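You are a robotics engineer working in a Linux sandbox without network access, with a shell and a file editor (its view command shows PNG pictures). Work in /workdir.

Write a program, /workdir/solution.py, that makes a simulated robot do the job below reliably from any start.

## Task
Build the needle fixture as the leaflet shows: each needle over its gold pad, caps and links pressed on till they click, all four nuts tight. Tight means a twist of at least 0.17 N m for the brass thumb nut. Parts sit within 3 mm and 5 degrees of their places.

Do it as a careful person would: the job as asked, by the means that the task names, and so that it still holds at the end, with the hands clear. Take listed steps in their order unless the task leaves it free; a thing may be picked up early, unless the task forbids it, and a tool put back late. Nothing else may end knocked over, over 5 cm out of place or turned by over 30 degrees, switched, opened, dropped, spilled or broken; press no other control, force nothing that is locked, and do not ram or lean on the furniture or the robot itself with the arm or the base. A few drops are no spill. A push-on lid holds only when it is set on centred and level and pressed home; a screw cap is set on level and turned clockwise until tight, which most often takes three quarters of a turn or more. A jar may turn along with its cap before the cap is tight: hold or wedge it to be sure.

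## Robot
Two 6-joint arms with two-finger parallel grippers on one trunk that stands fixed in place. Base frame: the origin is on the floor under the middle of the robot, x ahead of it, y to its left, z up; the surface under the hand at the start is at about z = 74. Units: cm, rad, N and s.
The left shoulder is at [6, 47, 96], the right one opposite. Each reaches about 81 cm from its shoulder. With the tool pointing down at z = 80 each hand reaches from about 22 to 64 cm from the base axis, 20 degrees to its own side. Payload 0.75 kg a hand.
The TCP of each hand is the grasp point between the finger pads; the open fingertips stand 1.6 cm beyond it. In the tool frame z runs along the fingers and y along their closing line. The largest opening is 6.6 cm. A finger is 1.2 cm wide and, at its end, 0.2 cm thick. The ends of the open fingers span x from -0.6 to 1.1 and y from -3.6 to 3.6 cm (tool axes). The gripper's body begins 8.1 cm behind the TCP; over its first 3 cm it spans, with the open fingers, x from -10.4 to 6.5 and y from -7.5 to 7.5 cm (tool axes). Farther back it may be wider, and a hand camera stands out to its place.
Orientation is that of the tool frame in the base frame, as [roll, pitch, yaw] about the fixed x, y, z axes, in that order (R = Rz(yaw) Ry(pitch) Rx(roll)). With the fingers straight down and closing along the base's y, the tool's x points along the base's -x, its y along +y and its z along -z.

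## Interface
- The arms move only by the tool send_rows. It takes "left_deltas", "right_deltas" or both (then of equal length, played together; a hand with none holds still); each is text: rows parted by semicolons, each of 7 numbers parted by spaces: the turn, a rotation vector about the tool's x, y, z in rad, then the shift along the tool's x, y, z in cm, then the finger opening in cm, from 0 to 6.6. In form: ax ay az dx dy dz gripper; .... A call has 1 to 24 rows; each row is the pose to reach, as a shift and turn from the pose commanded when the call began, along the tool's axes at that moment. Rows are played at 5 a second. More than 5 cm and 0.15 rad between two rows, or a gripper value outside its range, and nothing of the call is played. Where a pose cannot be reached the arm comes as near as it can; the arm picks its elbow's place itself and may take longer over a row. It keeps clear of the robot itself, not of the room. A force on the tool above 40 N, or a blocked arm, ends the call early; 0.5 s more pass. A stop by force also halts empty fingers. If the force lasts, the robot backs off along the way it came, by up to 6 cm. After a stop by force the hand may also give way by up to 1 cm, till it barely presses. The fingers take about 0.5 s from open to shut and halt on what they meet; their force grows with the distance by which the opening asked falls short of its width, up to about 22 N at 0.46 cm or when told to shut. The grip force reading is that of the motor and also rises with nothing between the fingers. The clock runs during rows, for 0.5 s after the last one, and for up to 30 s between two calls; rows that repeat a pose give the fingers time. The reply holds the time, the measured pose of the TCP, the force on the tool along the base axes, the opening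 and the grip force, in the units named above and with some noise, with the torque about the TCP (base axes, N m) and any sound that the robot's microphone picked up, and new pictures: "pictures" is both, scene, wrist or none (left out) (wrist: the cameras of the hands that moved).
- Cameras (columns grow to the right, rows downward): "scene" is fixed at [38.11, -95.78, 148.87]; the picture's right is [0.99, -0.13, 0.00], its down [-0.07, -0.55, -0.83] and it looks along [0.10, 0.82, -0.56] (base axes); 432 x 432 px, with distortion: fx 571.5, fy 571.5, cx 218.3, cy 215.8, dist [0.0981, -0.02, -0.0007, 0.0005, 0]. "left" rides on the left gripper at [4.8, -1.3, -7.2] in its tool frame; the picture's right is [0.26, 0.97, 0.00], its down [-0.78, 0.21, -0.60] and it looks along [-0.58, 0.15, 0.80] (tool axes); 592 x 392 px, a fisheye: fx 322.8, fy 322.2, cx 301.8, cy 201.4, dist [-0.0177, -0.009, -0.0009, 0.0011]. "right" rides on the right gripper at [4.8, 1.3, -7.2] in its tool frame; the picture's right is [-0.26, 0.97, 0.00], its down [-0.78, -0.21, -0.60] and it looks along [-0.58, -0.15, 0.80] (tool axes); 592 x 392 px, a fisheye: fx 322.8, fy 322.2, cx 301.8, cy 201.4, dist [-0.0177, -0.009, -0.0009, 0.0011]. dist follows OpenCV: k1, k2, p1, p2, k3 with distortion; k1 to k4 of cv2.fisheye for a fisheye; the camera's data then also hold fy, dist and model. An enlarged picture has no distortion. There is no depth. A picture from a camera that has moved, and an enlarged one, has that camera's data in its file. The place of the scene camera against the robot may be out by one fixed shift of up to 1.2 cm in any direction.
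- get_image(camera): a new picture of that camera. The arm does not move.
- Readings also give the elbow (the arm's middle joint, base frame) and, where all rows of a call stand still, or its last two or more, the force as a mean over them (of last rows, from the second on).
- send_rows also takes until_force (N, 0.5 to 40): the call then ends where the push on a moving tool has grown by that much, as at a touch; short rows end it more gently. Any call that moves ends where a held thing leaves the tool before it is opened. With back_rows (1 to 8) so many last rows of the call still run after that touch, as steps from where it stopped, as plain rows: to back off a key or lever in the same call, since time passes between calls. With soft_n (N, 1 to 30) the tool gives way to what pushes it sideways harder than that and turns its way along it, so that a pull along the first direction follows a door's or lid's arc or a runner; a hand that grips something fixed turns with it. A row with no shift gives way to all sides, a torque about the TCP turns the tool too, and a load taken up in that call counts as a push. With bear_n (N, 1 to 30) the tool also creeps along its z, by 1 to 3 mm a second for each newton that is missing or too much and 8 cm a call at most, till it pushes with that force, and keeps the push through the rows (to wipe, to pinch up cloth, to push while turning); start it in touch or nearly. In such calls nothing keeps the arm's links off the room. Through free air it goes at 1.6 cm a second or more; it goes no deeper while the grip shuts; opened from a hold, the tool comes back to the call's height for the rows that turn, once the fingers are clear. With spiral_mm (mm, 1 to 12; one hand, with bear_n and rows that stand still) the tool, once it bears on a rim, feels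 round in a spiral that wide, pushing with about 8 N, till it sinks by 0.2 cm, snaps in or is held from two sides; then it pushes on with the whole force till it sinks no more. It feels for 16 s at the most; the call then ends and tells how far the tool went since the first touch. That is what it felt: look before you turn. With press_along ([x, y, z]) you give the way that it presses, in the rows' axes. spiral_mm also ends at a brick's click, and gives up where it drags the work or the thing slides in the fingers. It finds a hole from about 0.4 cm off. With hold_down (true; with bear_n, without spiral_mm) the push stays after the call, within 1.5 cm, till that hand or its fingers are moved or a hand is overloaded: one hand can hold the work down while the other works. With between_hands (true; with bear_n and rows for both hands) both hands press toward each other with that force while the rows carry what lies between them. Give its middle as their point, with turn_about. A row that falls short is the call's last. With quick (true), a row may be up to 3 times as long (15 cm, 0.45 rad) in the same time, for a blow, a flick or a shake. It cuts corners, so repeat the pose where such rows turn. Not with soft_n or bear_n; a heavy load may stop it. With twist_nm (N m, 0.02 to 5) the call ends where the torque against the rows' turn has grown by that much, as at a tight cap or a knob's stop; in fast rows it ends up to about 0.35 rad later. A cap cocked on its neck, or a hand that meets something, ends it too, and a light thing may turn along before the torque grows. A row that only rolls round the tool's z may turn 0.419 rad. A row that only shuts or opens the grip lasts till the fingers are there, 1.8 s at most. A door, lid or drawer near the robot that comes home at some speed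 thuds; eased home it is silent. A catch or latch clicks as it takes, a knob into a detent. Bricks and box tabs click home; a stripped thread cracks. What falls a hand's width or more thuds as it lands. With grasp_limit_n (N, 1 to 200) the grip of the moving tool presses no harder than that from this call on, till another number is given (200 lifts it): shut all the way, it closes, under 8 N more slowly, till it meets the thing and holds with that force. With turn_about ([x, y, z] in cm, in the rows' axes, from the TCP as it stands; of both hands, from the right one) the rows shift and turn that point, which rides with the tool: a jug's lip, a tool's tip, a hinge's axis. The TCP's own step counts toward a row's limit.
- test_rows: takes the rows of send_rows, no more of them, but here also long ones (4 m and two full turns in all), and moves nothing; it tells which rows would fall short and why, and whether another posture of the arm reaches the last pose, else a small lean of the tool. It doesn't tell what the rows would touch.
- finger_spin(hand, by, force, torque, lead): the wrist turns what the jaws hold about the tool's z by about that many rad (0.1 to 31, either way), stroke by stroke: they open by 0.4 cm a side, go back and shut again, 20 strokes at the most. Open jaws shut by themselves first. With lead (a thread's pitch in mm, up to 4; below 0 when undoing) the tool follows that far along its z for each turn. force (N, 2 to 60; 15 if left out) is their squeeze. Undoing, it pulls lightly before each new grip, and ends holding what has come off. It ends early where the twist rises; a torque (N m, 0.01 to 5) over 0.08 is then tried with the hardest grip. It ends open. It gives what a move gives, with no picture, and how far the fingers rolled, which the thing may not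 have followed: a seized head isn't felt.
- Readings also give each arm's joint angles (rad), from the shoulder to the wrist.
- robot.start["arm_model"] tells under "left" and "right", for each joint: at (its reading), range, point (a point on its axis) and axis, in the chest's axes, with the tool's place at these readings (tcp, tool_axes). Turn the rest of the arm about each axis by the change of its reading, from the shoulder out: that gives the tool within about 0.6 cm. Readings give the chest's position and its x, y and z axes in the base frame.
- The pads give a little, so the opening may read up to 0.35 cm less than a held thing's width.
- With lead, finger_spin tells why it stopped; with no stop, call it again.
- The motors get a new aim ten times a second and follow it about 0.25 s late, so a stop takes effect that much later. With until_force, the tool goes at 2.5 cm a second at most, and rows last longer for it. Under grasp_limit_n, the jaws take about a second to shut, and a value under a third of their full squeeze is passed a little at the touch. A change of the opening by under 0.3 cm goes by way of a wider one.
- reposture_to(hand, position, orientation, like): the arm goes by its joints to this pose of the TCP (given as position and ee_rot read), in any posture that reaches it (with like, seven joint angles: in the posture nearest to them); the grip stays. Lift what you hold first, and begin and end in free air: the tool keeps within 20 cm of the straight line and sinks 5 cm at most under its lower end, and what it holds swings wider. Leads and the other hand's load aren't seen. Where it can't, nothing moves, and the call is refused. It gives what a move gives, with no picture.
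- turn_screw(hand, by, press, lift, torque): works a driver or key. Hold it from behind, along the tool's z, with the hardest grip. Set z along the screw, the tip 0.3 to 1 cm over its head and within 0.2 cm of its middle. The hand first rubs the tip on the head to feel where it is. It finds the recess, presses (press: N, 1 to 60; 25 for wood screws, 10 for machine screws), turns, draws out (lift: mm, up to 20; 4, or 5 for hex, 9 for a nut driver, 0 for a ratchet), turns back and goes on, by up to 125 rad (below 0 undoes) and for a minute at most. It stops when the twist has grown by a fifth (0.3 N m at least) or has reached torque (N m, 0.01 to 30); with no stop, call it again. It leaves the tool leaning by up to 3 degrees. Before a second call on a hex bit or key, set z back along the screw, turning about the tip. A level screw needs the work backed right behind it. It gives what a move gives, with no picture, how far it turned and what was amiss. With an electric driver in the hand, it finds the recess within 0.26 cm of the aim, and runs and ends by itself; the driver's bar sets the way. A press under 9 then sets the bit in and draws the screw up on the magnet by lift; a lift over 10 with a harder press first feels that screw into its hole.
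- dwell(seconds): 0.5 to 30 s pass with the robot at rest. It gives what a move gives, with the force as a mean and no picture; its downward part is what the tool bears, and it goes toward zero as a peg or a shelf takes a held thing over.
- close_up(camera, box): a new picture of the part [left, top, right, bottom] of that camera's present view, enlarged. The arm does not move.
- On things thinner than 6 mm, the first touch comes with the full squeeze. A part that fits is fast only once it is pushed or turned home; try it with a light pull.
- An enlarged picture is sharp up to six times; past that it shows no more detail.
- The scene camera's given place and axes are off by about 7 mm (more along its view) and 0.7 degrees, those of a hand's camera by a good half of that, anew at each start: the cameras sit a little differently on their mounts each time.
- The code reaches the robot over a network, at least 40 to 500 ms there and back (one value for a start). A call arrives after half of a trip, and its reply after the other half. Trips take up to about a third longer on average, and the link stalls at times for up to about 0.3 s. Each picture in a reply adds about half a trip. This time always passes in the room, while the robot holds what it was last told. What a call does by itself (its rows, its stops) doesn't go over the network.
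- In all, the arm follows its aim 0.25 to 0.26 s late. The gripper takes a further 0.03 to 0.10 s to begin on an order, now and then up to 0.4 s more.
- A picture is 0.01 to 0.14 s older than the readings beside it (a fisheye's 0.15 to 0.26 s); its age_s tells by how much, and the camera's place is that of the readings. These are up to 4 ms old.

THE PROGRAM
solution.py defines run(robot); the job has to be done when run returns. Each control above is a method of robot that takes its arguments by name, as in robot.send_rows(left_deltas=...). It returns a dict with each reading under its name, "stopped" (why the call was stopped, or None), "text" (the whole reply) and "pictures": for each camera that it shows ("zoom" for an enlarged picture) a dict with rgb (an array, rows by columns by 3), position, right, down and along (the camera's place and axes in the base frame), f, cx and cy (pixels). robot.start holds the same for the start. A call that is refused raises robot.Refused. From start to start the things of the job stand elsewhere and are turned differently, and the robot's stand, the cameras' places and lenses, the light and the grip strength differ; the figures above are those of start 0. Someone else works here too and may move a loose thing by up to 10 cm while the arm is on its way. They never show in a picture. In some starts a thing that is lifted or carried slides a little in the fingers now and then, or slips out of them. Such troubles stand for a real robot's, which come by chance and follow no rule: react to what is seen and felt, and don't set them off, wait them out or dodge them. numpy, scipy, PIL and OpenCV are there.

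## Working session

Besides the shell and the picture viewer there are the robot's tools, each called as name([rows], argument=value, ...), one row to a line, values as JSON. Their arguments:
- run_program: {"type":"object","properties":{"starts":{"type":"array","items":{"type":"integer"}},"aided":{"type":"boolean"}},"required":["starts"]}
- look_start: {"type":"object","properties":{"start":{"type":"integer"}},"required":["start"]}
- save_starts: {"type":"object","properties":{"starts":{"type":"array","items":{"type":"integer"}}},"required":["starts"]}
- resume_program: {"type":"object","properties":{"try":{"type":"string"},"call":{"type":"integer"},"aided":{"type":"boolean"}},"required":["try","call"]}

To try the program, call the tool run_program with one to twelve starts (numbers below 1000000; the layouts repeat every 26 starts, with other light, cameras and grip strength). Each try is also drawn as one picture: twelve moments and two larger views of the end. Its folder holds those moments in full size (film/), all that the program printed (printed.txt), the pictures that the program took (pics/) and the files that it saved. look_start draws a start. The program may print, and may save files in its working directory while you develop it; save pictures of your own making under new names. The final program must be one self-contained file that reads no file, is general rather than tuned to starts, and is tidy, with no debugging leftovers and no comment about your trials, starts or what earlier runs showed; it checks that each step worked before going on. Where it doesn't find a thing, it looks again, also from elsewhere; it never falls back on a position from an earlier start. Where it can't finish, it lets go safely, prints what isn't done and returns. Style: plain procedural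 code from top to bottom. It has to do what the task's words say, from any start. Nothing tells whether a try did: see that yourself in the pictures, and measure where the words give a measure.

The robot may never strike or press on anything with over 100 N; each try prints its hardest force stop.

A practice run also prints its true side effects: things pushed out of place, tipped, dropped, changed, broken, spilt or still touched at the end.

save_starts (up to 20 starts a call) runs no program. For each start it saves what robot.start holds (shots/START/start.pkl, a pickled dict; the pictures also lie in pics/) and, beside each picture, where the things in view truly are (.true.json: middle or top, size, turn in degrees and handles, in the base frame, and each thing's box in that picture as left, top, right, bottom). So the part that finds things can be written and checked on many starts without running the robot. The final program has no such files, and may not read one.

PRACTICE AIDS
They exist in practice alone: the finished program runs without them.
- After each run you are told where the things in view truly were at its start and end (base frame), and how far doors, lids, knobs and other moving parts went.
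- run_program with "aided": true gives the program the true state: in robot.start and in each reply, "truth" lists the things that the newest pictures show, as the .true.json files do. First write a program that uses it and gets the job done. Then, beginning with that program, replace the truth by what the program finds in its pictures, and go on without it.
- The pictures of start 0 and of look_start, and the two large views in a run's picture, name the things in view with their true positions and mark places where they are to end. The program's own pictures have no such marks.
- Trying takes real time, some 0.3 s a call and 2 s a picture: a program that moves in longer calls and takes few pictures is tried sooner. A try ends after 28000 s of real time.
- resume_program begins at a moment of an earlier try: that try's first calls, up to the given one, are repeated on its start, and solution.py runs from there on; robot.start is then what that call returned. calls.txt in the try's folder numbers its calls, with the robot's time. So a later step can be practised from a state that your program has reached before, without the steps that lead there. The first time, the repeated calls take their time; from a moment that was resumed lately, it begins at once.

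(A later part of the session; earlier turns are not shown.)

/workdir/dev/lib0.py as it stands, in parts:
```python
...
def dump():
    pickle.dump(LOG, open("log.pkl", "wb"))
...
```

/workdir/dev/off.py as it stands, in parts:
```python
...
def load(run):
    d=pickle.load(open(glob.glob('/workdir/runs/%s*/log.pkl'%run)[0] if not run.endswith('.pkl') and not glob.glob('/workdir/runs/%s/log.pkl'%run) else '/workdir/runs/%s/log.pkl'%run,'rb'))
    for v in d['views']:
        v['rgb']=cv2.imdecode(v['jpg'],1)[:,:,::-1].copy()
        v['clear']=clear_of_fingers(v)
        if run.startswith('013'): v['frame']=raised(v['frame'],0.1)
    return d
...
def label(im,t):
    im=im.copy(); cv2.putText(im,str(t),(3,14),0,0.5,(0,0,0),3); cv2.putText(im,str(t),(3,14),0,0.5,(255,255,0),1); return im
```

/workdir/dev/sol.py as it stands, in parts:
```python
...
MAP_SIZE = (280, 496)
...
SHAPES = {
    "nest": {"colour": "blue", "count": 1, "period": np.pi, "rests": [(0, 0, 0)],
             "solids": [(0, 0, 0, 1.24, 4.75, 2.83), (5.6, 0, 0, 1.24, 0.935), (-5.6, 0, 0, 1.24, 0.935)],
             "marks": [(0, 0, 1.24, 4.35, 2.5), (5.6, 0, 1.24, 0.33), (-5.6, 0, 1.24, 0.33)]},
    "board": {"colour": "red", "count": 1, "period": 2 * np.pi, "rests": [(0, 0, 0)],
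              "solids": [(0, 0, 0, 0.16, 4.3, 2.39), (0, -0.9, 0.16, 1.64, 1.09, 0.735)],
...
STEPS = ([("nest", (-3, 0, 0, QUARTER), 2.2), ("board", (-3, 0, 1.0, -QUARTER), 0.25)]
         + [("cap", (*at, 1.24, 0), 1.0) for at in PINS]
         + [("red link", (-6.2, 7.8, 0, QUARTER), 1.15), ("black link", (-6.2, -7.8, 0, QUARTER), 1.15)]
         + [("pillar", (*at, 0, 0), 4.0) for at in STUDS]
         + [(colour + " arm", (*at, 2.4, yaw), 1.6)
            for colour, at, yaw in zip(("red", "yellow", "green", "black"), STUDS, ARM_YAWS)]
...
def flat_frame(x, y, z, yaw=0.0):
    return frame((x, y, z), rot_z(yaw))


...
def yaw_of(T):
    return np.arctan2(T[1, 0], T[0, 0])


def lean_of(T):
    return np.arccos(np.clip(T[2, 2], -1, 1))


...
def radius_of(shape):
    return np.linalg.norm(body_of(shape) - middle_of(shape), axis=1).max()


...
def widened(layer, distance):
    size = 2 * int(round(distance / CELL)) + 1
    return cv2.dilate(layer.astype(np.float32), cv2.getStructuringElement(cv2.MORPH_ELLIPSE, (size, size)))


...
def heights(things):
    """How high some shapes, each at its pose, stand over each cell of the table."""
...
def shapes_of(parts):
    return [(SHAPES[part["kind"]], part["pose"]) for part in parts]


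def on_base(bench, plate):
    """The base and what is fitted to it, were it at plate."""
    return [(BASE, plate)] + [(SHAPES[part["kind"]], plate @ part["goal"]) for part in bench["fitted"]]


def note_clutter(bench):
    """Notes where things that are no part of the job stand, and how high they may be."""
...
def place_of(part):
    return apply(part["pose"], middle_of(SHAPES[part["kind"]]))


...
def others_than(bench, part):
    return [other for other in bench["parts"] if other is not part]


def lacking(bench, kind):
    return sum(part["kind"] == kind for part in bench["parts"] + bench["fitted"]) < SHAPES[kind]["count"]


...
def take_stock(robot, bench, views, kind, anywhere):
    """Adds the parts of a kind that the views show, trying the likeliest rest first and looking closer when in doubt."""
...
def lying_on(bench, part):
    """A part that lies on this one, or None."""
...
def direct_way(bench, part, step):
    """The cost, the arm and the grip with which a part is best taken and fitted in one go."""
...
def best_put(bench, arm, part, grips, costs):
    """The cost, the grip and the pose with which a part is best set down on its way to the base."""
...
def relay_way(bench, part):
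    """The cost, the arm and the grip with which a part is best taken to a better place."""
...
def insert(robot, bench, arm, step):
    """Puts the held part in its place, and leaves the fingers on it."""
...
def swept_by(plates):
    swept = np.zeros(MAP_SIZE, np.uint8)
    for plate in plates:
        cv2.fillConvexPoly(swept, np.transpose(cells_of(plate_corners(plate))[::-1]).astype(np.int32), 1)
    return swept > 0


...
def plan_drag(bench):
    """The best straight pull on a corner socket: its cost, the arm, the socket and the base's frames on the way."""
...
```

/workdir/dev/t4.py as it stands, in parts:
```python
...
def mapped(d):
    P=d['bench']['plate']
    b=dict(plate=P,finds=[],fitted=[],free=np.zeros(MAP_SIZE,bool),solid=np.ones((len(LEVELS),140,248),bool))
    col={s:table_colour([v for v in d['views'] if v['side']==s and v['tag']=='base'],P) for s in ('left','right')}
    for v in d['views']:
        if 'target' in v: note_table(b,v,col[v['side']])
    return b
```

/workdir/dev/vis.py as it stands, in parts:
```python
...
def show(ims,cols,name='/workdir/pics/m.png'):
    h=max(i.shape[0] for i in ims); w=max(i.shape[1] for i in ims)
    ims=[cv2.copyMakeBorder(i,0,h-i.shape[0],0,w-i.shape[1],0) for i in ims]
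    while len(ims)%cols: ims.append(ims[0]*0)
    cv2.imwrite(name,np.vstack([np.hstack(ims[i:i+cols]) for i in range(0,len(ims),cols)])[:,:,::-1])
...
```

```bash
cd /workdir; cat src/70_carry.py src/75_fit.py
```

```text
# ---------------------------------------------------------------- taking and setting down

def backed(tip, distance):
    return tip @ frame((0, 0, -distance))


def miss_of(arm, tip):
    return (tip - true_tip(arm))[:3, 3]


def set_grip(robot, arm, opening):
    """Opens or shuts the fingers gently, with the arm at rest."""
    near = max(opening, arm["width"] - 2.4, 0.0)
    grips = np.linspace(arm["width"], near, int(abs(near - arm["width"]) / 0.6) + 2)[1:].tolist() + [opening]
    if send(robot, arm, np.zeros((len(grips), 6)), np.clip(grips, 0, OPEN)):
        raise RuntimeError("the fingers were stopped")


def vantage(arm, tip, back, shift):
    """A place behind tip from which the camera sees what lies there."""
    places = [tip @ frame((share * shift, 0, -back)) for share in (1, 0.5, 0)]
    return next((place for place in places if margin_of(arm, joints_for(arm, place)) > -0.05), places[-1])


def holding(arm):
    return arm["held"] is not None and arm["width"] > max(0.15, arm["held"]["grip"]["width"] - 0.7)


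def held_part(arm):
    return dict(arm["held"], pose=true_tip(arm) @ arm["held"]["pose"])


def held_grips(arm):
    grips = np.array([arm["held"]["grip"]])
    grips["frame"] = inv(arm["held"]["pose"])
    return grips


def close_on(robot, arm, tip, grip):
    """Comes down along the fingers to tip and shuts them; backs off and tells if that went wrong."""
    glide(robot, arm, backed(tip, 1.8), grip=grip["opening"])
    glide(robot, arm, shifted(tip, miss_of(arm, backed(tip, 1.8)) * [0.5, 0.5, 0]), 0.5)
    note("  at grip", (miss_of(arm, tip) @ tip[:3, :3]).round(2))  #D
    if miss_of(arm, tip) @ tip[:3, 2] < 0.45:
        set_grip(robot, arm, 0.0)
        note("  shut %.2f of %.2f" % (arm["width"], grip["width"]))  #D
        if max(0.15, grip["width"] - 0.55) < arm["width"] < grip["width"] + 0.35:
            return True
        set_grip(robot, arm, grip["opening"])
    glide(robot, arm, backed(true_tip(arm), 4.0))
    return False


def let_go(robot, arm, opening):
    arm["held"] = None
    set_grip(robot, arm, opening)
    glide(robot, arm, backed(true_tip(arm), 3.0), 1.0)


def take(robot, bench, arm, part, grip):
    """Looks at a part from over it, grips it and lifts it."""
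    kind, shape, planned = part["kind"], SHAPES[part["kind"]], part["pose"] @ grip["frame"]
    TAG[0] = "take " + kind  #D
    note("take", kind, arm["side"], place_of(part).round(1), "lean %.0f" % np.degrees(np.pi - lean_of(planned)), "w %.2f cost %.1f" % (grip["width"], grip["cost"]))  #D
    call_on(robot, bench, arm)
    behind = apply(inv(grip["frame"]), body_of(shape))[:, 0].max()
    move_over(robot, arm, vantage(arm, planned, 8.0, max(0.0, behind - 2.5)), OPEN)
    view = dict(look_at(robot, arm, part, 1.8), least=0.6)
    loose = "arm" in kind or over_plate(bench["plate"], place_of(part))
    guesses = [shifted(part["pose"], [x, y, 0]) for x, y in ((0, 0), (0.7, 0), (-0.7, 0), (0, 0.7), (0, -0.7))]
    pose = make_out([view], kind, guesses, 0.3, *((0.1, 0.02) if loose else ()))
    merit = merit_of([view], kind, pose)
    LOG[view["n"]]["fit"] = (kind, pose)  #D
    note("  seen #%d %.2f" % (view["n"], merit), (place_of(dict(part, pose=pose)) - place_of(part)).round(2), np.degrees(rot_vector(pose[:3, :3] @ part["pose"][:3, :3].T)).round(1))  #D
    if merit < LIKELY - 0.04:
        lose(bench, part)
        raise RuntimeError("the %s isn't where it was" % kind)
    part["pose"] = pose
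    tip = off_table((pose @ grip["frame"])[None], np.array([grip["width"]]))[0][0]
    glide(robot, arm, backed(tip, 6.0))
    if not close_on(robot, arm, tip, grip):
        part["failed"] = part.get("failed", []) + [tip]
        if len(part["failed"]) % 2 == 0:
            lose(bench, part)
        raise RuntimeError("the fingers didn't get hold of the %s" % kind)
    held = inv(true_tip(arm)) @ pose
    held[1, 3] = inv(grip["frame"])[1, 3]
    arm["held"] = {"kind": kind, "pose": held, "grip": grip}
    bench["parts"] = others_than(bench, part)
    glide(robot, arm, raised(true_tip(arm), 2.5), 1.0)
    if not holding(arm):
        raise RuntimeError("the %s slipped out" % kind)


def check_held(arm, view):
    """Measures where the held part sits in the fingers; gives the share of its edges that show."""
    if not holding(arm):
        raise RuntimeError("the %s slipped out" % arm["held"]["kind"])
    shape, before = SHAPES[arm["held"]["kind"]], arm["held"]["pose"]
    own = dict(seen_from(view, inv(arm["tip"])), least=0.25)
    cuts = cuts_around([own], shape, before, 1.0, np.clip(110 / radius_of(shape), 20, 45))
    lever = apply(before, middle_of(shape)) - [0, 0, -0.5]
    about_pads = np.r_[np.eye(6)[:3], np.c_[np.cross(np.eye(3), lever), np.eye(3)]]
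    turn = 0.05 if shape["period"] else 1e-3
    poses = []
    for slide, spread in ((0.0, [0.1, 0.06, 0.04, 0.015, 0.02, turn]), (0.3, [0.25, 0.06, 0.3, 0.02, 0.12, turn])):
        spread = np.array(spread)
        rough = hunt(cuts, shape, shifted(before, [0, 0, slide]), spread[:, None] * about_pads)
        poses.append(fit(cuts, shape, rough, rough, spread * [2, 2, 1, 1, 1, 1]))
    shares = [rate(cuts, shape, pose)[0] for pose in poses]
    best = int(shares[1] > shares[0] + 0.06)
    LOG[view["n"]]["fit"] = (arm["held"]["kind"], view["frame"] @ arm["tip"] @ poses[best])  #D
    note("  in hand #%d %.2f %.2f w %.2f" % (view["n"], *shares, arm["width"]), *[np.r_[(pose - before)[:3, 3].round(2), np.degrees(rot_vector(pose[:3, :3] @ before[:3, :3].T)).round(1)] for pose in poses])  #D
    if shares[best] > 0.35:
        arm["held"]["pose"] = poses[best]
    return shares[best]


def set_down(robot, bench, arm):
    """Sets what the arm holds on a free place of the table."""
    kind, grip = arm["held"]["kind"], arm["held"]["grip"]
    TAG[0] = "put " + kind  #D
    cost, _, pose = best_put(bench, arm, held_part(arm), held_grips(arm), np.zeros(1))
    if pose is None:
        raise RuntimeError("no room to set the %s down" % kind)
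    note("put", kind, pose[:3, 3].round(1), "lean %.0f cost %.1f" % (np.degrees(lean_of(pose)), cost))  #D
    move_over(robot, arm, raised(pose @ inv(arm["held"]["pose"]), 3.0))
    check_held(arm, look_at(robot, arm, held_part(arm), 1.0))
    tip = pose @ inv(arm["held"]["pose"])
    glide(robot, arm, raised(tip, -0.05), 0.5)
    note("  down", miss_of(arm, tip).round(2))  #D
    if miss_of(arm, tip)[2] < -0.8:
        bench["reserved"] = bench["reserved"] | (heights(shapes_of([held_part(arm)])) > 0)
        raise RuntimeError("something lies where the %s was to go" % kind)
    part = {"kind": kind, "pose": shifted(pose, -miss_of(arm, tip) * [1, 1, 0])}
    bench["parts"].append(part)
    let_go(robot, arm, grip["opening"])
    if abs(grip["frame"][2, 1]) > 0.1 and "arm" in kind:
        part.update(inspect(robot, bench, part))
        note("  lies %.2f lean %.0f" % (part["merit"], np.degrees(lean_of(part["pose"]))))  #D


def free_hands(robot, bench):
    """Sets down what a hand still holds, or notes where it was lost."""
    for arm in bench["arms"]:
        if arm["held"] and not holding(arm):
            set_grip(robot, arm, 0.0)
        if holding(arm):
            set_down(robot, bench, arm)
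        elif arm["held"]:
            lose(bench, held_part(arm))
            arm["held"] = None


def relay(robot, bench, part):
    """Takes a part to a place from which it is easier to go on."""
    part = lying_on(bench, part) or part
    cost, arm, grip = relay_way(bench, part)
    note("relay cost %.1f" % cost)  #D
    if grip is None:
        lose(bench, part)
        raise RuntimeError("no way to move the %s" % part["kind"])
    take(robot, bench, arm, part, grip)
    set_down(robot, bench, arm)


# ---------------------------------------------------------------- fitting a part

def sight_base(robot, bench, arm, around):
    """A view of the base round a point, and the base's frame as that view shows it."""
    for radius, rough in ((5.5, False), (11.0, False), (11.0, True)):
        if not rough:
            view = look(robot, arm, box_round(around, radius))
        sight = sight_plate(view, bench["plate"], rough)
        if sight is not None:
            seen = view["frame"] @ inv(sight["frame"])
            note("  dots #%d %d" % (view["n"], sight["count"]), (apply(seen @ inv(bench["plate"]), around) - around).round(2), np.degrees(rot_vector(seen[:3, :3] @ bench["plate"][:3, :3].T)).round(1))  #D
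            if lean_of(seen) < 0.06:
                bench["plate"] = bench["planned plate"] = flat_frame(seen[0, 3], seen[1, 3], PLATE_TOP, yaw_of(seen))
                return view, seen
    bench["base lost"] = True
    raise RuntimeError("the base isn't where it was")


def aim_at(robot, bench, arm, goal):
    """Sees the base and the held part in one picture; gives the fingertips' frame with the part at its goal."""
    view, seen = sight_base(robot, bench, arm, place_of(held_part(arm)))
    if check_held(arm, view) < 0.35:
        raise RuntimeError("the %s sits askew in the fingers" % arm["held"]["kind"])
    return seen @ goal @ inv(arm["held"]["pose"])


def settle(robot, arm, tip, offset):
    """Comes down on tip in stages, each making up for the miss of the last; gives the offset that it takes."""
    for _ in range(2):
        glide(robot, arm, raised(shifted(tip, offset), 1.0))
        for height in (0.5, 0.0):
            glide(robot, arm, raised(shifted(tip, offset), height), 0.5)
            miss = miss_of(arm, tip) * [1, 1, 0]
            note("    settle", miss_of(arm, raised(tip, height)).round(2))  #D
            offset = np.clip(offset + 0.5 * miss, -0.4, 0.4)
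        if np.linalg.norm(miss) < 0.1:
            break
    return offset


def wiggle(robot, arm, tip, size, turn):
    """Feels round tip in a spiral, pressing lightly."""
    path = []
    for t in np.linspace(0, 1, 21)[1:]:
        shift = size * np.sqrt(t) * np.array([np.cos(15 * t), np.sin(15 * t), 0]) * (t < 1)
        path.append(joints_for(arm, frame(tip[:3, 3] + shift, rot_z(turn * np.sin(3 * np.pi * t)) @ tip[:3, :3]), arm["q"]))
    follow(robot, arm, path)


def sink_to(robot, arm, tip, offset, height, feel):
    """Lowers the held part to a height over its goal, feeling round if asked; tells whether it got there."""
    glide(robot, arm, raised(shifted(tip, offset), height), 0.4)
    note("    sink to %.2f" % height, (-miss_of(arm, tip)).round(2), st(arm))  #D
    if -miss_of(arm, tip)[2] > height + 0.3 and feel:
        wiggle(robot, arm, raised(shifted(tip, offset), height), 0.3, 0.035 * (SHAPES[arm["held"]["kind"]]["period"] > 0))
        note("    wiggled", (-miss_of(arm, tip)).round(2), st(arm))  #D
    return -miss_of(arm, tip)[2] < height + 0.3


def press(robot, arm, tip):
    """Presses harder and harder till the part clicks."""
    start = shifted(true_tip(arm), miss_of(arm, tip) * [0, 0, 1])
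    for depth in (0.6, 1.1, 1.6, 2.1, 2.6, 3.0):
        if not arm["clicked"]:
            play(robot, arm, [lead(arm, joints_for(arm, raised(start, -depth), arm["q"]), 0)] * 2)
            note("    press", depth, (-miss_of(arm, tip)).round(2), st(arm))  #D
    glide(robot, arm, true_tip(arm))
    return arm["clicked"]


def push_home(robot, arm, step, tip, offset, feel):
    """Takes the held part from over its place down into it; tells whether it went in."""
    kind, _, entry = step
    arm["clicked"] = False
    if kind == "nut":
        return sink_to(robot, arm, tip, offset, 0.45, False) or -miss_of(arm, tip)[2] < 0.9
    if kind == "board":
        sink_to(robot, arm, tip, offset, -0.2, False)
        wiggle(robot, arm, raised(shifted(tip, offset), -0.3), 0.25, 0.03)
        note("    wiggled", (-miss_of(arm, tip)).round(2), st(arm))  #D
        return -miss_of(arm, tip)[2] < 0.2
    if not sink_to(robot, arm, tip, offset, entry - 0.6, feel):
        return False
    offset = (offset - miss_of(arm, tip) * [1, 1, 0]) / 2
    if kind == "cap" or "link" in kind:
        sink_to(robot, arm, tip, offset, -0.1, False)
        return press(robot, arm, tip)
    if "arm" in kind and not sink_to(robot, arm, tip, offset, 0.3, True):
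        return False
    return sink_to(robot, arm, tip, offset, -0.05, True)


def insert(robot, bench, arm, step):
    """Puts the held part in its place, and leaves the fingers on it."""
    kind, goal, entry = step
    TAG[0] = "fit " + kind  #D
    costs = site_costs(bench, arm, step, held_grips(arm), bench["plate"])[:, 0]
    if not np.isfinite(costs.min()):
        raise RuntimeError("the %s can't be fitted as it is held" % kind)
    goal = flat_frame(*goal) @ turns_of(kind)[costs.argmin()]
    move_over(robot, arm, lifted(bench["plate"] @ goal @ inv(arm["held"]["pose"])))
    tip, offset, pushes = aim_at(robot, bench, arm, goal), np.zeros(3), 0
    for attempt in range(6):
        offset = settle(robot, arm, raised(tip, entry + 0.45), offset)
        tip = aim_at(robot, bench, arm, goal)
        note("  off", (-miss_of(arm, tip)).round(2))  #D
        if np.linalg.norm(miss_of(arm, tip)[:2]) < 0.12 + 0.03 * attempt:
            if push_home(robot, arm, step, tip, offset, pushes > 0):
                return tip
            pushes += 1
            glide(robot, arm, raised(true_tip(arm), entry + 1.0 + miss_of(arm, tip)[2]), 1.0)
    raise RuntimeError("the %s won't go in" % kind)


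def roll_to(robot, arm, angle, grip, stride=0.41, **options):
    """Sets the grip, then rolls the wrist alone; gives the reason if that stopped early."""
    by = angle + arm["sign"] * arm["q"][5]
    count = int(abs(by) / stride) + 1
    steps = [np.r_[0, 0, 0, 0, 0, by * min(1, i / count)] for i in range(count + 2)]
    return send(robot, arm, steps, [grip] * len(steps), **options)


def grip_nut(robot, arm, point):
    """Brings the wrist's axis over a stud, the fingertips level with point, and shuts the fingers."""
    wrist = inv(step_frame(arm["errors"][6:12]) @ arm["mount"] @ arm["tip"])
    tip = hand_frame(point, yaw_of(true_tip(arm)) + np.pi) @ frame(wrist[:3, 2] * wrist[2, 3] / wrist[2, 2] - wrist[:3, 3])
    note("    regrip", (-miss_of(arm, tip)).round(2))  #D
    if np.linalg.norm(miss_of(arm, tip) * [1, 1, 0.7]) > 0.2:
        glide(robot, arm, tip, 0.5)
        note("        ->", (-miss_of(arm, tip)).round(2))  #D
    play(robot, arm, [lead(arm, joints_for(arm, tip, arm["q"]), 0)] * 3, 0.0)
    return arm["width"] > 1.7


def screw_down(robot, arm, point):
    """Turns the nut in the fingers down stroke by stroke, the last one slowly; tells whether it came tight."""
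    slow = False
    for _ in range(18):
        stopped = roll_to(robot, arm, 2.75, 0.0, *([0.1] if slow else []), twist_nm=NUT_TWIST if slow else 0.1)
        note("    stroke slow %d q5 %.2f z %.2f" % (slow, arm["q"][5], true_tip(arm)[2, 3] - point[2]), st(arm))  #D
        met = "torque" in (stopped or "")
        if slow and met:
            return True
        slow = met
        roll_to(robot, arm, 0.65 if slow else -2.75, 3.3)
        if not grip_nut(robot, arm, point):
            return False
    return False


def in_place(robot, bench, arm, step):
    """Looks whether a part sits where it belongs."""
    kind, goal, _ = step
    TAG[0] = "check " + kind  #D
    glide(robot, arm, vantage(arm, true_tip(arm), 3.5, 4.0))
    set_grip(robot, arm, OPEN)
    part = {"kind": kind, "pose": bench["plate"] @ flat_frame(*goal)}
    view, seen = sight_base(robot, bench, arm, place_of(part))
    view["least"] = 0.5
    pose = make_out([view], kind, [seen @ flat_frame(*goal)], 0.15)
    off, merit = frame_step(inv(seen @ flat_frame(*goal)) @ pose), merit_of([view], kind, pose)
    LOG[view["n"]]["fit"] = (kind, pose)  #D
    note("  check #%d %.2f" % (view["n"], merit), off[:3].round(2), np.degrees(off[3:]).round(1), truth_of(robot, kind))  #D
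    return merit > 0.35 and np.linalg.norm(off[:2]) < 0.25 and abs(off[5]) < 0.07


def fit_next(robot, bench):
    """Takes the leaflet's next part and fits it, or brings it to where that can be done."""
    step = kind, goal, _ = STEPS[len(bench["fitted"])]
    parts = [part for part in bench["parts"] if part["kind"] == kind]
    if not parts:
        if not search(robot, bench, kind):
            raise LookupError("no %s is to be found" % kind)
        return
    cost, arm, grip, part = min([direct_way(bench, part, step) + (part,) for part in parts], key=lambda way: way[0])
    note("direct %s %.1f" % (kind, cost))  #D
    if cost > 11 or lying_on(bench, part):
        relay(robot, bench, part)
        return
    take(robot, bench, arm, part, grip)
    tip = insert(robot, bench, arm, step)
    stud = apply(tip @ arm["held"]["pose"], [0, 0, 0.5])
    bench["last seen"][kind], arm["held"] = stud, None
    try:
        fast = kind != "nut" or screw_down(robot, arm, stud)
    finally:
        let_go(robot, arm, min(grip["opening"], grip["width"] + 1.2))
    if not (in_place(robot, bench, arm, step) and fast):
        raise RuntimeError("the %s isn't in place" % kind)
    bench["fitted"].append({"kind": kind, "goal": flat_frame(*goal)})
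    note("FITTED", kind)  #D
```

```bash
cd /workdir; cat src/80_drag.py src/90_run.py dev/hook.py dev/build.sh dev/off.py dev/t4.py dev/s1.py
```

```text
# ---------------------------------------------------------------- bringing the base into reach

def upright_reach(arm, toward):
    """How far from its shoulder the arm can turn a nut."""
    heading, radii = heading_to(arm, toward), np.arange(45, 65, 0.1)
    tips = np.tile(hand_frame((0, 0, PLATE_TOP + 4.3), heading), (len(radii), 1, 1))
    tips[:, :2, 3] = arm["points"][1, :2] + radii[:, None] * [np.cos(heading), np.sin(heading)]
    return radii[margin_of(arm, rough_joints(arm, tips)) > 0.06].max()


def out_of_reach(bench, plate):
    """By how much the worst of the base's places lies beyond the better arm's reach."""
    places = apply(plate, [(*at, 0) for at in STUDS + PINS + SOCKETS])[:, :2]
    return np.min([np.linalg.norm(places - arm["points"][1, :2], axis=1) - upright_reach(arm, plate[:3, 3])
                   for arm in bench["arms"]], axis=0).max()


def dragged(plate, handle, shift):
    """The base's frame once a point of it is drawn on by a small shift; the rest trails behind."""
    at = apply(plate, handle)
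    lever = (at - plate[:3, 3]) / np.linalg.norm(handle)
    return frame(at + shift, rot_z(np.cross(lever, shift)[2] / 18)) @ frame(-at) @ plate


def swept_by(plates):
    swept = np.zeros(MAP_SIZE, np.uint8)
    for plate in plates:
        cv2.fillConvexPoly(swept, np.transpose(cells_of(plate_corners(plate))[::-1]).astype(np.int32), 1)
    return swept > 0


def handle_costs(bench, arm, handle, plates, layers):
    grips = grips_for("socket")
    tips = np.array([flat_frame(*apply(plate, handle)) @ grips["frame"] for plate in (plates[0], plates[-1])])
    costs = hand_costs(arm, tips[0], grips, layers) + grips["cost"]
    return np.where(margin_of(arm, rough_joints(arm, tips[1])) > 0.1, costs, np.inf)


def plan_drag(bench):
    """The best straight pull on a corner socket: its cost, the arm, the socket and the base's frames on the way."""
    room = cv2.distanceTransform(bench["free"].astype(np.uint8), cv2.DIST_L2, 5) * CELL
    footprints = [heights(shapes_of([part])) > 0 for part in bench["parts"]]
    layers = obstacles(on_base(bench, bench["plate"]), bench["clutter"])
    ways = [(np.inf, None, None, None)]
    for arm, angle in product(bench["arms"], np.radians(np.arange(-10, 100, 4))):
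        handle, plates = np.array([*SOCKETS[0 if arm["sign"] > 0 else -1], 0]), [bench["plate"]]
        while len(plates) < 36 and out_of_reach(bench, plates[-1]) > -0.7:
            plates.append(dragged(plates[-1], handle, np.array([-np.cos(angle), arm["sign"] * np.sin(angle), 0])))
        if len(plates) < 36:
            fresh = swept_by(plates) & ~swept_by(plates[:1])
            near = widened(fresh, 1.0) > 0
            cost = (0.15 * len(plates) + sum((near & footprint).any() for footprint in footprints)
                    + 4 * max(0.0, 1.5 - room[fresh].min()) + 2 * CELL ** 2 * (room[fresh] == 0).sum())
            ways.append((cost + handle_costs(bench, arm, handle, plates, layers).min(), arm, handle, plates))
    return min(ways, key=lambda way: way[0])


def find_base(robot, bench, arm, guess):
    """Finds the base anew, near guess first."""
    TAG[0] = "base"  #D
    call_on(robot, bench, arm)
    if not any(locate_base(robot, bench, arm, guess + shift) for shift in ([0, 0, 0], [0, -15, 0], [0, 15, 0])):
        raise LookupError("the base is not to be found")
    bench.update({"planned plate": bench["plate"], "base lost": False})


def bring_base(robot, bench):
    """Clears one part out of the base's way or, once the way is clear, draws the base into reach."""
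    cost, arm, handle, plates = plan_drag(bench)
    if arm is None:
        raise LookupError("the base can't be brought into reach")
    bench["planned plate"], bench["reserved"] = plates[-1], widened(swept_by(plates), 1.0) > 0
    in_way = [part for part in bench["parts"] if (bench["reserved"] & (heights(shapes_of([part])) > 0)).any()]
    note("drag plan %.1f" % cost, arm["side"], len(plates), plates[-1][:2, 3].round(1), "%.0f" % np.degrees(yaw_of(plates[-1])), [part["kind"] for part in in_way])  #D
    if in_way:
        relay(robot, bench, max(in_way, key=lambda part: radius_of(SHAPES[part["kind"]])))
        return
    TAG[0] = "drag"  #D
    costs = handle_costs(bench, arm, handle, plates, obstacles(on_base(bench, plates[0]) + shapes_of(bench["parts"]), bench["clutter"]))
    grip, start = grips_for("socket")[costs.argmin()], apply(plates[0], handle)
    call_on(robot, bench, arm)
    move_over(robot, arm, vantage(arm, flat_frame(*start) @ grip["frame"], 8.0, 0.0), OPEN)
    _, seen = sight_base(robot, bench, arm, apply(plates[0], handle * [0.6, 0.7, 0]))
    if np.linalg.norm(apply(seen, handle) - start) > 1.5:
        return
    if not close_on(robot, arm, flat_frame(*apply(seen, handle)) @ grip["frame"], grip):
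        raise RuntimeError("the fingers didn't get hold of the base")
    gripped, pull = true_tip(arm), apply(plates[-1], handle) - start
    bench["base lost"] = True
    try:
        for lag in (0.0, 1.0):
            glide(robot, arm, shifted(gripped, pull + lag * miss_of(arm, shifted(gripped, pull)) * [1, 1, 0]), 0.7)
            note("  dragged", miss_of(arm, shifted(gripped, pull)).round(2), st(arm))  #D
        glide(robot, arm, true_tip(arm))
    finally:
        bench["plate"] = shifted(plates[-1], -miss_of(arm, shifted(gripped, pull)) * [1, 1, 0])
        bench["reserved"] = np.zeros(MAP_SIZE, bool)
        let_go(robot, arm, grip["opening"])
    find_base(robot, bench, arm, bench["plate"][:3, 3])
    calibrate(robot, bench, arm, True, 3)
    note("base at", bench["plate"][:2, 3].round(1), "%.0f" % np.degrees(yaw_of(bench["plate"])), "out %.1f" % out_of_reach(bench, bench["plate"]))  #D


# ---------------------------------------------------------------- the job

def get_ready(robot, bench):
    """Measures the fingers and the arms, finds the base and takes stock of the parts."""
    arms = bench["arms"]
    measured = [measure_fingers(arm, start_view(robot, arm)) for arm in arms]
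    plate = find_plate([start_view(robot, arm) for arm in arms])
    for arm in arms:
        take_command(robot, arm, joints_for(arm, home_of(arm)))
    ahead = np.array([50.0, 0.0, PLATE_TOP]) if plate is None else plate[:3, 3]
    for arm, done in zip(arms, measured):
        for turn in (0.0, 0.4, -0.4):
            if not done and view_from(robot, call_on(robot, bench, arm), ahead + [-8, 16 * arm["sign"], 0], 22, 0.4, 0, turn):
                done = measure_fingers(arm, look(robot, arm))
                note("fingers again", done)  #D
    find_base(robot, bench, arms[0], ahead)
    for arm in arms:
        views = calibrate(robot, bench, call_on(robot, bench, arm), arm is arms[0], 7)
        note("calibrated", arm["side"], len(views), bench["plate"][:2, 3].round(1))  #D
        if len(views) < 3:
            raise LookupError("the %s camera doesn't make out the base" % arm["side"])
        arm["table"] = table_colour(views, bench["plate"])
    bench["first plate"] = bench["plate"].copy()
    survey(robot, bench, apply(bench["plate"], np.c_[SURVEY, np.zeros(len(SURVEY))]), SHAPES)
    note("stock", *["%s:%.2f" % (part["kind"].replace(" ", "_"), part["merit"]) for part in bench["parts"]])  #D
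    for kind in SHAPES:
        if lacking(bench, kind):
            search(robot, bench, kind)
    snapshot(bench)  #D


def build(robot, bench):
    """Goes through the leaflet, trying again after each mishap as long as there is progress."""
    idle = 0
    while len(bench["fitted"]) < len(STEPS) and idle < (12 if bench["fitted"] else 32):
        done = len(bench["fitted"])
        try:
            free_hands(robot, bench)
            if bench["base lost"]:
                find_base(robot, bench, nearest_arm(bench, bench["plate"][:3, 3]), bench["plate"][:3, 3])
            elif out_of_reach(bench, bench["plate"]) > (0.6 if done else 0.0):
                bring_base(robot, bench)
            else:
                fit_next(robot, bench)
        except (RuntimeError, robot.Refused) as trouble:
            print("Trying again:", trouble)
            note("TROUBLE", trouble)  #D
        idle = 0 if len(bench["fitted"]) > done else idle + 1


def stand_clear(robot, bench):
    """Lets go of whatever is held and takes both hands away."""
    for _ in range(3):
        try:
            free_hands(robot, bench)
            send_home(robot, bench["arms"])
            return
        except (RuntimeError, robot.Refused) as trouble:
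            print("Trying again:", trouble)


def run(robot):
    cv2.setNumThreads(1)
    bench = {
        "arms": [new_arm(robot, side) for side in ("right", "left")],
        "parts": [], "fitted": [], "last seen": {},
        "free": np.zeros(MAP_SIZE, bool), "reserved": np.zeros(MAP_SIZE, bool),
        "solid": np.ones((len(LEVELS), MAP_SIZE[0] // 2, MAP_SIZE[1] // 2), bool),
    }
    BENCH.append(bench)  #D
    for arm in bench["arms"]:
        take_reply(arm, robot.start)
    try:
        get_ready(robot, bench)
        build(robot, bench)
    except (LookupError, RuntimeError, robot.Refused) as trouble:
        print("Stopped:", trouble)
        note("STOPPED", traceback.format_exc())  #D
    stand_clear(robot, bench)
    left = [kind for kind, _, _ in STEPS[len(bench["fitted"]):]]
    print("Not fitted: " + ", ".join(left) if left else "The fixture is built.")


import pickle, time, traceback, copy
np.set_printoptions(precision=2, suppress=True, linewidth=250)
LOG = []
TAG = [""]
TIMES = {}
NOTES = []
BENCH = []
SPY = []
SNAP = {}
T0 = time.time()
class Spy:
    def __init__(self, robot):
        self._r = robot; self.start = robot.start; self.Refused = robot.Refused; self.last = robot.start; self.calls = 0
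    def __getattr__(self, name):
        f = getattr(self._r, name)
        def g(**k):
            if time.time() - T0 > LIMIT[0]: raise TimeoutError("time")
            t = time.time(); r = f(**k); self.last = r; self.calls += 1
            e = TIMES.setdefault(name, [0, 0.0]); e[0] += 1; e[1] += time.time() - t
            for l in r["text"].split("\n"):
                if l.startswith("heard"): note("   ", l)
            return r
        return g
LIMIT = [4500]
def note(*a):
    NOTES.append("%4d %4d " % (SPY[0].calls if SPY else 0, time.time() - T0) + " ".join(str(x) for x in a))
_look = look
def look(robot, arm, *a, **k):
    view = _look(robot, arm, *a, **k)
    rec = {x: y for x, y in view.items() if x not in ("smooth", "rgb", "clear")}
    rec.update(jpg=cv2.imencode(".jpg", view["rgb"][:, :, ::-1], [cv2.IMWRITE_JPEG_QUALITY, 93])[1], side=arm["side"], tag=TAG[0], n=len(LOG),
               truth=robot.last.get("truth"), call=robot.calls, held=copy.deepcopy(arm["held"]), plate=np.array(BENCH[0].get("plate", np.eye(4))))
    view["n"] = len(LOG)
    LOG.append(rec)
    return view
_look_down = look_down
def look_down(robot, arm, target, turn=0.0):
    view = _look_down(robot, arm, target, turn)
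    if view is not None: LOG[-1]["target"] = target
    return view
NAME={'board nest':'nest','red test board':'board','steel pillar':'pillar','white retaining cap':'cap','brass thumb nut':'nut'}
def kind_of(n): return NAME.get(n,n.replace('needle ','').replace('supply ',''))
def truth_of(robot, kind):
    th = robot.last.get("truth") or []
    b = [t for t in th if t["name"] == "fixture base"]
    if not b: return ""
    P = inv(flat_frame(b[0]["centre"][0], b[0]["centre"][1], 75.1, np.radians(b[0]["yaw"] + 90)))
    out = [apply(P, t["centre"]).round(2) for t in th if kind_of(t["name"]) == kind]
    return "truth " + " ".join(str(c) for c in out if abs(c[0]) < 9 and abs(c[1]) < 11)
def st(arm):
    r = arm["reply"]; s = arm["side"]
    return "w %.2f F %s Mz %.2f %s" % (arm["width"], np.array(r[s + "_contact_force"]).round(0), r[s + "_moment"][2], (r["stopped"] or "")[:60])
def plain(bench):
    return copy.deepcopy(dict(bench, arms=[{k: v for k, v in a.items() if k != "reply"} for a in bench["arms"]]))
def snapshot(bench):
    SNAP["ready"] = plain(bench)
_run = run
def run(robot):
    robot = Spy(robot); SPY.append(robot)
    try:
        _run(robot)
    except Exception:
        note("CRASH", traceback.format_exc()); print("CRASH", traceback.format_exc()[-400:])
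    print({n: np.round(e).tolist() for n, e in TIMES.items()}, "cpu", round(time.process_time()), "wall", round(time.time() - T0))
    open("notes.txt", "w").write("\n".join(NOTES) + "\n")
    pickle.dump(dict(views=LOG, bench=plain(BENCH[0]), snap=SNAP, truth=robot.start.get("truth")), open("log.pkl", "wb"))
#!/bin/bash
# usage: build.sh [final | dev files]
cd /workdir
cat src/*.py dev/hook.py > dev/sol.py
if [ "$1" = final ]; then cat src/*.py | grep -v '#D$' > solution.py; else cat src/*.py dev/hook.py $(for f in "$@"; do echo dev/$f; done) > solution.py; fi
python3 -m py_compile solution.py && python3 -m pyflakes solution.py 2>/dev/null; wc -l solution.py
import sys, pickle, time, glob, json
sys.path.insert(0,'/workdir/dev')
import os
os.environ["OPENBLAS_NUM_THREADS"]="1"
from sol import *
cv2.setNumThreads(1)
from vis import show, plot, scatter
np.set_printoptions(precision=3, suppress=True, linewidth=170)
def load(run):
    d=pickle.load(open(glob.glob('/workdir/runs/%s*/log.pkl'%run)[0] if not run.endswith('.pkl') and not glob.glob('/workdir/runs/%s/log.pkl'%run) else '/workdir/runs/%s/log.pkl'%run,'rb'))
    for v in d['views']:
        v['rgb']=cv2.imdecode(v['jpg'],1)[:,:,::-1].copy()
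        v['clear']=clear_of_fingers(v)
        if run.startswith('013'): v['frame']=raised(v['frame'],0.1)
    return d
def sm(v):
    if 'smooth' not in v: v['smooth']=cv2.GaussianBlur(v['rgb'].astype(np.float32),(0,0),0.8)
    return v
def dots_on(v,P,col=(255,0,255),im=None,r=1):
    im=v['rgb'].copy() if im is None else im
    for u in project(v,np.asarray(P)[:,:3]):
        if abs(u).max()<5000: cv2.circle(im,(int(u[0]*16),int(u[1]*16)),int(r*16),col,-1,cv2.LINE_AA,4)
    return im
def label(im,t):
    im=im.copy(); cv2.putText(im,str(t),(3,14),0,0.5,(0,0,0),3); cv2.putText(im,str(t),(3,14),0,0.5,(255,255,0),1); return im
from off import *
NAME={'board nest':'nest','red test board':'board','steel pillar':'pillar','white retaining cap':'cap','brass thumb nut':'nut'}
def kind_of(n): return NAME.get(n,n.replace('needle ','').replace('supply ',''))
def truths(d):
    th={}
    for t in (d['truth'] or [])+[t for v in d['views'] for t in v.get('truth') or []]:
        if t['name']!='fixture base': th[(t['name'],tuple(t['centre']))]=(kind_of(t['name']),apply(d['bench']['G'],t['centre']))
    return list(th.values())

def mapped(d):
    P=d['bench']['plate']
    b=dict(plate=P,finds=[],fitted=[],free=np.zeros(MAP_SIZE,bool),solid=np.ones((len(LEVELS),140,248),bool))
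    col={s:table_colour([v for v in d['views'] if v['side']==s and v['tag']=='base'],P) for s in ('left','right')}
    for v in d['views']:
        if 'target' in v: note_table(b,v,col[v['side']])
    return b
from off import *
d=load(sys.argv[1]); ims=[]
sel=sys.argv[2] if len(sys.argv)>2 else ''
for v in d['views']:
    if v['tag']!='base' and sel in v['tag']:
        im=v['rgb']
        if 'fit' in v:
            k,T=v['fit']; im=dots_on(v,edges_from(SHAPES[k],T,v['frame'][:3,3]),r=1.2)
        ims.append(label(cv2.resize(im,(260,260),interpolation=cv2.INTER_AREA),'%d %s'%(v['n'],v['tag'])))
show(ims,6)
```

```bash
cd /workdir; dev/build.sh; cat > /tmp/a.py <<'E'
import sys; sys.path.insert(0,'/workdir/dev')
from off import *
d=load('014_start17')
print(d.keys(), d['bench'].keys())
print([ (k,type(v)) for k,v in d['bench'].items()])
for a in d['bench'].get('arms',[]): print(a.keys())
print(d.get('arms',[{}])[0].keys() if 'arms' in d else None)
print([(v['tag'],v['side'],'target' in v) for v in d['views']])
E
python3 /tmp/a.py; cat dev/lay.py | head -30; cat dev/p3.py
```

```text
2235 solution.py
dict_keys(['views', 'arms', 'bench', 'truth']) dict_keys(['plate', 'G'])
[('plate', <class 'numpy.ndarray'>), ('G', <class 'numpy.ndarray'>)]
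import json,glob,sys,numpy as np
def things(n):
    th={}
    for f in glob.glob('/workdir/shots/%d/pics/*.true.json'%n)+glob.glob('/workdir/shots/%d/*.true.json'%n):
        j=json.load(open(f))
        for t in (j if isinstance(j,list) else j.get('things',j)):
            th[(t['name'],tuple(t['centre']))]=t
    return list(th.values())
if __name__=='__main__':
    for n in range(20):
        th=things(n); b=[t for t in th if t['name']=='fixture base'][0]
        r=lambda t:np.hypot(t['centre'][0]-6,t['centre'][1]+47)
        print(n,b['centre'][:2],len(th),'right-reachable:',' '.join(t['name'].split()[-1][:4] for t in th if r(t)<56))
from t4 import *
ims=[]
for run in sys.argv[1:]:
    d=load(run); b=mapped(d)
    top=np.zeros((140,248),np.float32); alive=np.ones((140,248),bool)
    for lv,z in zip(b['solid'],LEVELS):
        alive&=lv; top[alive]=z
    top=cv2.resize(top,(496,280),interpolation=cv2.INTER_NEAREST)
    im=cv2.applyColorMap((top*18).astype(np.uint8),cv2.COLORMAP_JET)[:,:,::-1].copy(); im[b['free']]=255
    ims.append(label(im[::-1,::-1],run))
show(ims,3)Traceback (most recent call last):
  File "/tmp/a.py", line 7, in <module>
    print(d.get('arms',[{}])[0].keys() if 'arms' in d else None)
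          ~~~~~~~~~~~~~~~~~~^^^
KeyError: 0
```

View /workdir/start0/pics/000_scene.png

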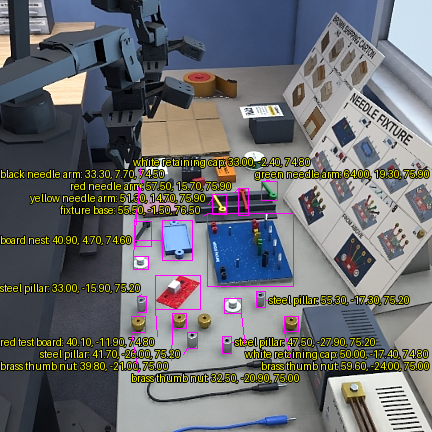

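```bash
cd /workdir; cat > dev/dry.py <<'E'
from t4 import *
import sol, cProfile, pstats
def bench_of(run):
    d=load(run); b=mapped(d)
    arms=[d['arms'][s] for s in ('right','left')]
    for a in arms: a.update(held=None,adrift=False,clicked=False)
    b.update(arms=arms,parts=[],fitted=[],reserved=np.zeros(MAP_SIZE,bool))
    b['last seen']={}; b['first plate']=b['plate'].copy(); b['planned plate']=b['plate']
    views=[v for v in d['views'] if 'target' in v]
    sol.inspect=lambda robot,bench,part: part
    t=time.time()
    for kind in SHAPES: take_stock(None,b,views,kind,False)
    note_clutter(b)
    print(run,'stock %.0fs'%(time.time()-t),[(p['kind'],round(p['merit'],2)) for p in b['parts']], 'lacking',[k for k in SHAPES if lacking(b,k)])
    return b
if __name__=='__main__':
    for run in sys.argv[1:]:
        pickle.dump(bench_of(run),open('/tmp/bench_%s.pkl'%run,'wb'))
E
cd dev; (python3 dry.py 014_start17 014_start2 014_start5 &  python3 dry.py 014_start7 014_start8 014_start13; wait) 2>&1 | tail -30
```

```text
014_start17 stock 55s [('nest', np.float64(0.74)), ('board', np.float64(0.91)), ('cap', np.float64(0.87)), ('cap', np.float64(0.79)), ('pillar', np.float64(0.88)), ('pillar', np.float64(0.87)), ('pillar', np.float64(0.84)), ('pillar', np.float64(0.81)), ('nut', np.float64(0.83)), ('nut', np.float64(0.81)), ('nut', np.float64(0.8)), ('red link', np.float64(0.79)), ('black link', np.float64(0.72)), ('red arm', np.float64(0.79)), ('yellow arm', np.float64(0.77)), ('green arm', np.float64(0.8)), ('black arm', np.float64(0.58))] lacking ['nut']
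014_start2 stock 37s [('nest', np.float64(0.76)), ('board', np.float64(0.89)), ('cap', np.float64(0.8)), ('cap', np.float64(0.76)), ('pillar', np.float64(0.93)), ('pillar', np.float64(0.91)), ('pillar', np.float64(0.86)), ('pillar', np.float64(0.83)), ('nut', np.float64(0.86)), ('nut', np.float64(0.85)), ('nut', np.float64(0.81)), ('nut', np.float64(0.8)), ('red link', np.float64(0.7)), ('red arm', np.float64(0.69)), ('yellow arm', np.float64(0.81)), ('green arm', np.float64(0.58)), ('black arm', np.float64(0.6))] lacking ['black link']
014_start5 stock 35s [('nest', np.float64(0.79)), ('board', np.float64(0.91)), ('cap', np.float64(0.83)), ('cap', np.float64(0.8)), ('pillar', np.float64(0.89)), ('pillar', np.float64(0.89)), ('pillar', np.float64(0.81)), ('pillar', np.float64(0.8)), ('nut', np.float64(0.84)), ('nut', np.float64(0.81)), ('nut', np.float64(0.79)), ('nut', np.float64(0.77)), ('red link', np.float64(0.73)), ('black link', np.float64(0.68)), ('red arm', np.float64(0.85)), ('yellow arm', np.float64(0.83)), ('green arm', np.float64(0.67)), ('black arm', np.float64(0.66))] lacking []
014_start7 stock 75s [('nest', np.float64(0.69)), ('board', np.float64(0.69)), ('cap', np.float64(0.72)), ('cap', np.float64(0.71)), ('pillar', np.float64(0.86)), ('pillar', np.float64(0.86)), ('pillar', np.float64(0.81)), ('pillar', np.float64(0.77)), ('nut', np.float64(0.82)), ('nut', np.float64(0.81)), ('nut', np.float64(0.77)), ('nut', np.float64(0.75)), ('red link', np.float64(0.81)), ('black link', np.float64(0.74)), ('red arm', np.float64(0.78)), ('yellow arm', np.float64(0.72))] lacking ['green arm', 'black arm']
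014_start8 stock 81s [('nest', np.float64(0.7)), ('board', np.float64(0.79)), ('cap', np.float64(0.79)), ('cap', np.float64(0.76)), ('pillar', np.float64(0.93)), ('pillar', np.float64(0.87)), ('pillar', np.float64(0.87)), ('pillar', np.float64(0.78)), ('nut', np.float64(0.85)), ('nut', np.float64(0.84)), ('nut', np.float64(0.81)), ('nut', np.float64(0.78)), ('red link', np.float64(0.73)), ('black link', np.float64(0.59)), ('red arm', np.float64(0.72)), ('yellow arm', np.float64(0.65)), ('green arm', np.float64(0.69))] lacking ['black arm']
014_start13 stock 46s [('nest', np.float64(0.62)), ('board', np.float64(0.87)), ('cap', np.float64(0.75)), ('cap', np.float64(0.73)), ('pillar', np.float64(0.88)), ('pillar', np.float64(0.85)), ('pillar', np.float64(0.84)), ('pillar', np.float64(0.84)), ('nut', np.float64(0.83)), ('nut', np.float64(0.8)), ('nut', np.float64(0.8)), ('nut', np.float64(0.62)), ('red link', np.float64(0.69)), ('black link', np.float64(0.6)), ('red arm', np.float64(0.77)), ('yellow arm', np.float64(0.83)), ('green arm', np.float64(0.82)), ('black arm', np.float64(0.76))] lacking []
```

```bash
cd /workdir; cat > dev/dry2.py <<'E'
from t4 import *
import sol
def draw(b,t=''):
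    im=np.full(MAP_SIZE+(3,),255,np.uint8); im[~b['free']]=120; im[b['reserved']]=(255,220,220)
    im[heights(on_base(b,b['plate']))>0]=(0,0,200)
    cols=dict(blue=(100,170,255),red=(255,0,0),white=(200,200,255),steel=(90,90,90),brass=(200,150,0),black=(0,0,0),yellow=(230,230,0),green=(0,180,0))
    for p in b['parts']: im[heights(shapes_of([p]))>0]=cols[SHAPES[p['kind']]['colour']]
    return label(np.ascontiguousarray(im[::-1,::-1][60:]),t)
def fake_relay(b,part):
    t=time.time()
    part=lying_on(b,part) or part
    cost,arm,grip=relay_way(b,part)
    if grip is None: print('  NO WAY',part['kind']); b['parts']=others_than(b,part); return
    _,_,pose=best_put(b,arm,part,np.array([grip]),np.zeros(1))
    print('  relay %s %s cost %.1f grip %.1f lean %.0f'%(part['kind'],arm['side'],cost,grip['cost'],np.degrees(np.pi-lean_of(part['pose']@grip['frame']))),place_of(part).round(0),'->',None if pose is None else pose[:3,3].round(0),'%.1fs'%(time.time()-t))
    if pose is not None: part['pose']=pose
def play_out(b,ims,name):
    ims.append(draw(b,name))
    for i in range(20):
        t=time.time(); cost,arm,handle,plates=plan_drag(b)
        if arm is None: print('no drag'); return
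        b["planned plate"], b["reserved"] = plates[-1], widened(swept_by(plates), 1.0) > 0
        in_way = [part for part in b["parts"] if (b["reserved"] & (heights(shapes_of([part])) > 0)).any()]
        print("drag plan %.1f" % cost, arm["side"], len(plates), plates[-1][:2, 3].round(1), "%.0f" % np.degrees(yaw_of(plates[-1])), [part["kind"] for part in in_way],'%.1fs'%(time.time()-t))
        if not in_way: break
        fake_relay(b,max(in_way, key=lambda part: radius_of(SHAPES[part["kind"]])))
    ims.append(draw(b))
    b['plate']=plates[-1]; b['reserved']=np.zeros(MAP_SIZE,bool)
    for step in STEPS:
        for i in range(4):
            parts=[p for p in b['parts'] if p['kind']==step[0]]
            if not parts: print('lacking',step[0]); break
            t=time.time()
            cost, arm, grip, part = min([direct_way(b, part, step) + (part,) for part in parts], key=lambda way: way[0])
            if cost>11 or lying_on(b,part): print('direct',step[0],'%.1f'%cost); fake_relay(b,part)
            else:
                print('FIT %s %s %.1f lean %.0f'%(step[0],arm['side'],cost,np.degrees(np.pi-lean_of(part['pose']@grip['frame']))),'%.1fs'%(time.time()-t)); b['parts']=others_than(b,part); break
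        b['fitted'].append(dict(kind=step[0],goal=flat_frame(*step[1])))
    ims.append(draw(b))
ims=[]
for run in sys.argv[1:]:
    b=pickle.load(open('/tmp/bench_014_start%s.pkl'%run,'rb')); print('==',run,b['plate'][:2,3]); play_out(b,ims,run)
show(ims,3)
E
cd dev; python3 dry2.py 5 2>&1 | tail -60
```

```text
== 5 [55.193 -2.197]
drag plan 11.6 right 20 [ 47.8 -19.2] 12 ['board', 'cap', 'pillar', 'pillar', 'pillar', 'nut'] 4.8s
  relay board right cost 0.7 grip 0.0 lean 8 [38. -8. 75.] -> [33. -7. 74.] 1.6s
drag plan 10.6 right 20 [ 47.8 -19.2] 12 ['cap', 'pillar', 'pillar', 'pillar', 'nut'] 4.7s
  relay cap right cost 1.7 grip 0.0 lean 1 [ 52. -19.  75.] -> [ 37. -28.  74.] 2.6s
drag plan 9.6 right 20 [ 47.8 -19.2] 12 ['pillar', 'pillar', 'pillar', 'nut'] 4.7s
  relay nut right cost 0.9 grip 0.0 lean 1 [ 55. -24.  75.] -> [ 32. -25.  74.] 2.7s
drag plan 8.6 right 20 [ 47.8 -19.2] 12 ['pillar', 'pillar', 'pillar'] 4.6s
  relay pillar right cost 3.0 grip 0.0 lean 1 [ 47. -18.  75.] -> [ 36. -16.  74.] 2.8s
drag plan 7.6 right 20 [ 47.8 -19.2] 12 ['pillar', 'pillar'] 4.7s
  relay pillar right cost 3.6 grip 0.0 lean 7 [ 59. -18.  75.] -> [ 32. -14.  74.] 2.5s
drag plan 6.6 right 20 [ 47.8 -19.2] 12 ['pillar'] 4.7s
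  relay pillar right cost 3.0 grip 0.0 lean 2 [ 43. -24.  75.] -> [ 33. -29.  74.] 2.5s
drag plan 5.6 right 20 [ 47.8 -19.2] 12 [] 4.7s
FIT nest right 3.5 lean 8 0.2s
FIT board right 0.1 lean 0 0.2s
FIT cap right 1.4 lean 0 0.9s
FIT cap right 0.4 lean 1 0.4s
FIT red link right 0.3 lean 8 0.2s
direct black link inf
  relay black link left cost 1.6 grip 0.0 lean 1 [32. 23. 76.] -> [32.  3. 74.] 1.4s
FIT black link right 0.7 lean 0 0.2s
FIT pillar right 2.8 lean 8 1.5s
FIT pillar right 0.9 lean 0 1.1s
FIT pillar right 0.6 lean 0 0.9s
FIT pillar right 2.6 lean 0 0.4s
direct red arm inf
  relay red arm left cost 3.9 grip 0.8 lean 3 [44. 25. 74.] -> [34.  3. 74.] 1.3s
FIT red arm right 0.8 lean 4 0.3s
direct yellow arm inf
  relay yellow arm left cost 2.6 grip 0.8 lean 27 [47. 16. 76.] -> [36.  3. 74.] 1.3s
FIT yellow arm right 0.7 lean 9 0.2s
direct green arm inf
  relay green arm left cost 2.3 grip 0.0 lean 17 [62. 18. 76.] -> [40.  2. 74.] 1.3s
FIT green arm right 0.7 lean 9 0.3s
direct black arm inf
  relay black arm left cost 3.3 grip 0.0 lean 11 [55. 20. 76.] -> [40.  3. 74.] 1.5s
FIT black arm right 1.5 lean 18 0.2s
FIT nut right 0.5 lean 0 1.1s
direct nut inf
  relay nut right cost 7.6 grip 5.0 lean 26 [ 63. -26.  75.] -> [ 38. -28.  74.] 1.7s
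FIT nut right 0.5 lean 0 0.8s
direct nut inf
  relay nut right cost 7.0 grip 5.0 lean 25 [ 64. -21.  75.] -> [ 38. -24.  74.] 1.8s
FIT nut right 0.5 lean 0 0.5s
direct nut inf
  relay nut right cost 8.1 grip 5.0 lean 33 [ 67. -17.  75.] -> [41. -6. 74.] 1.6s
FIT nut right 0.5 lean 0 0.3s
```

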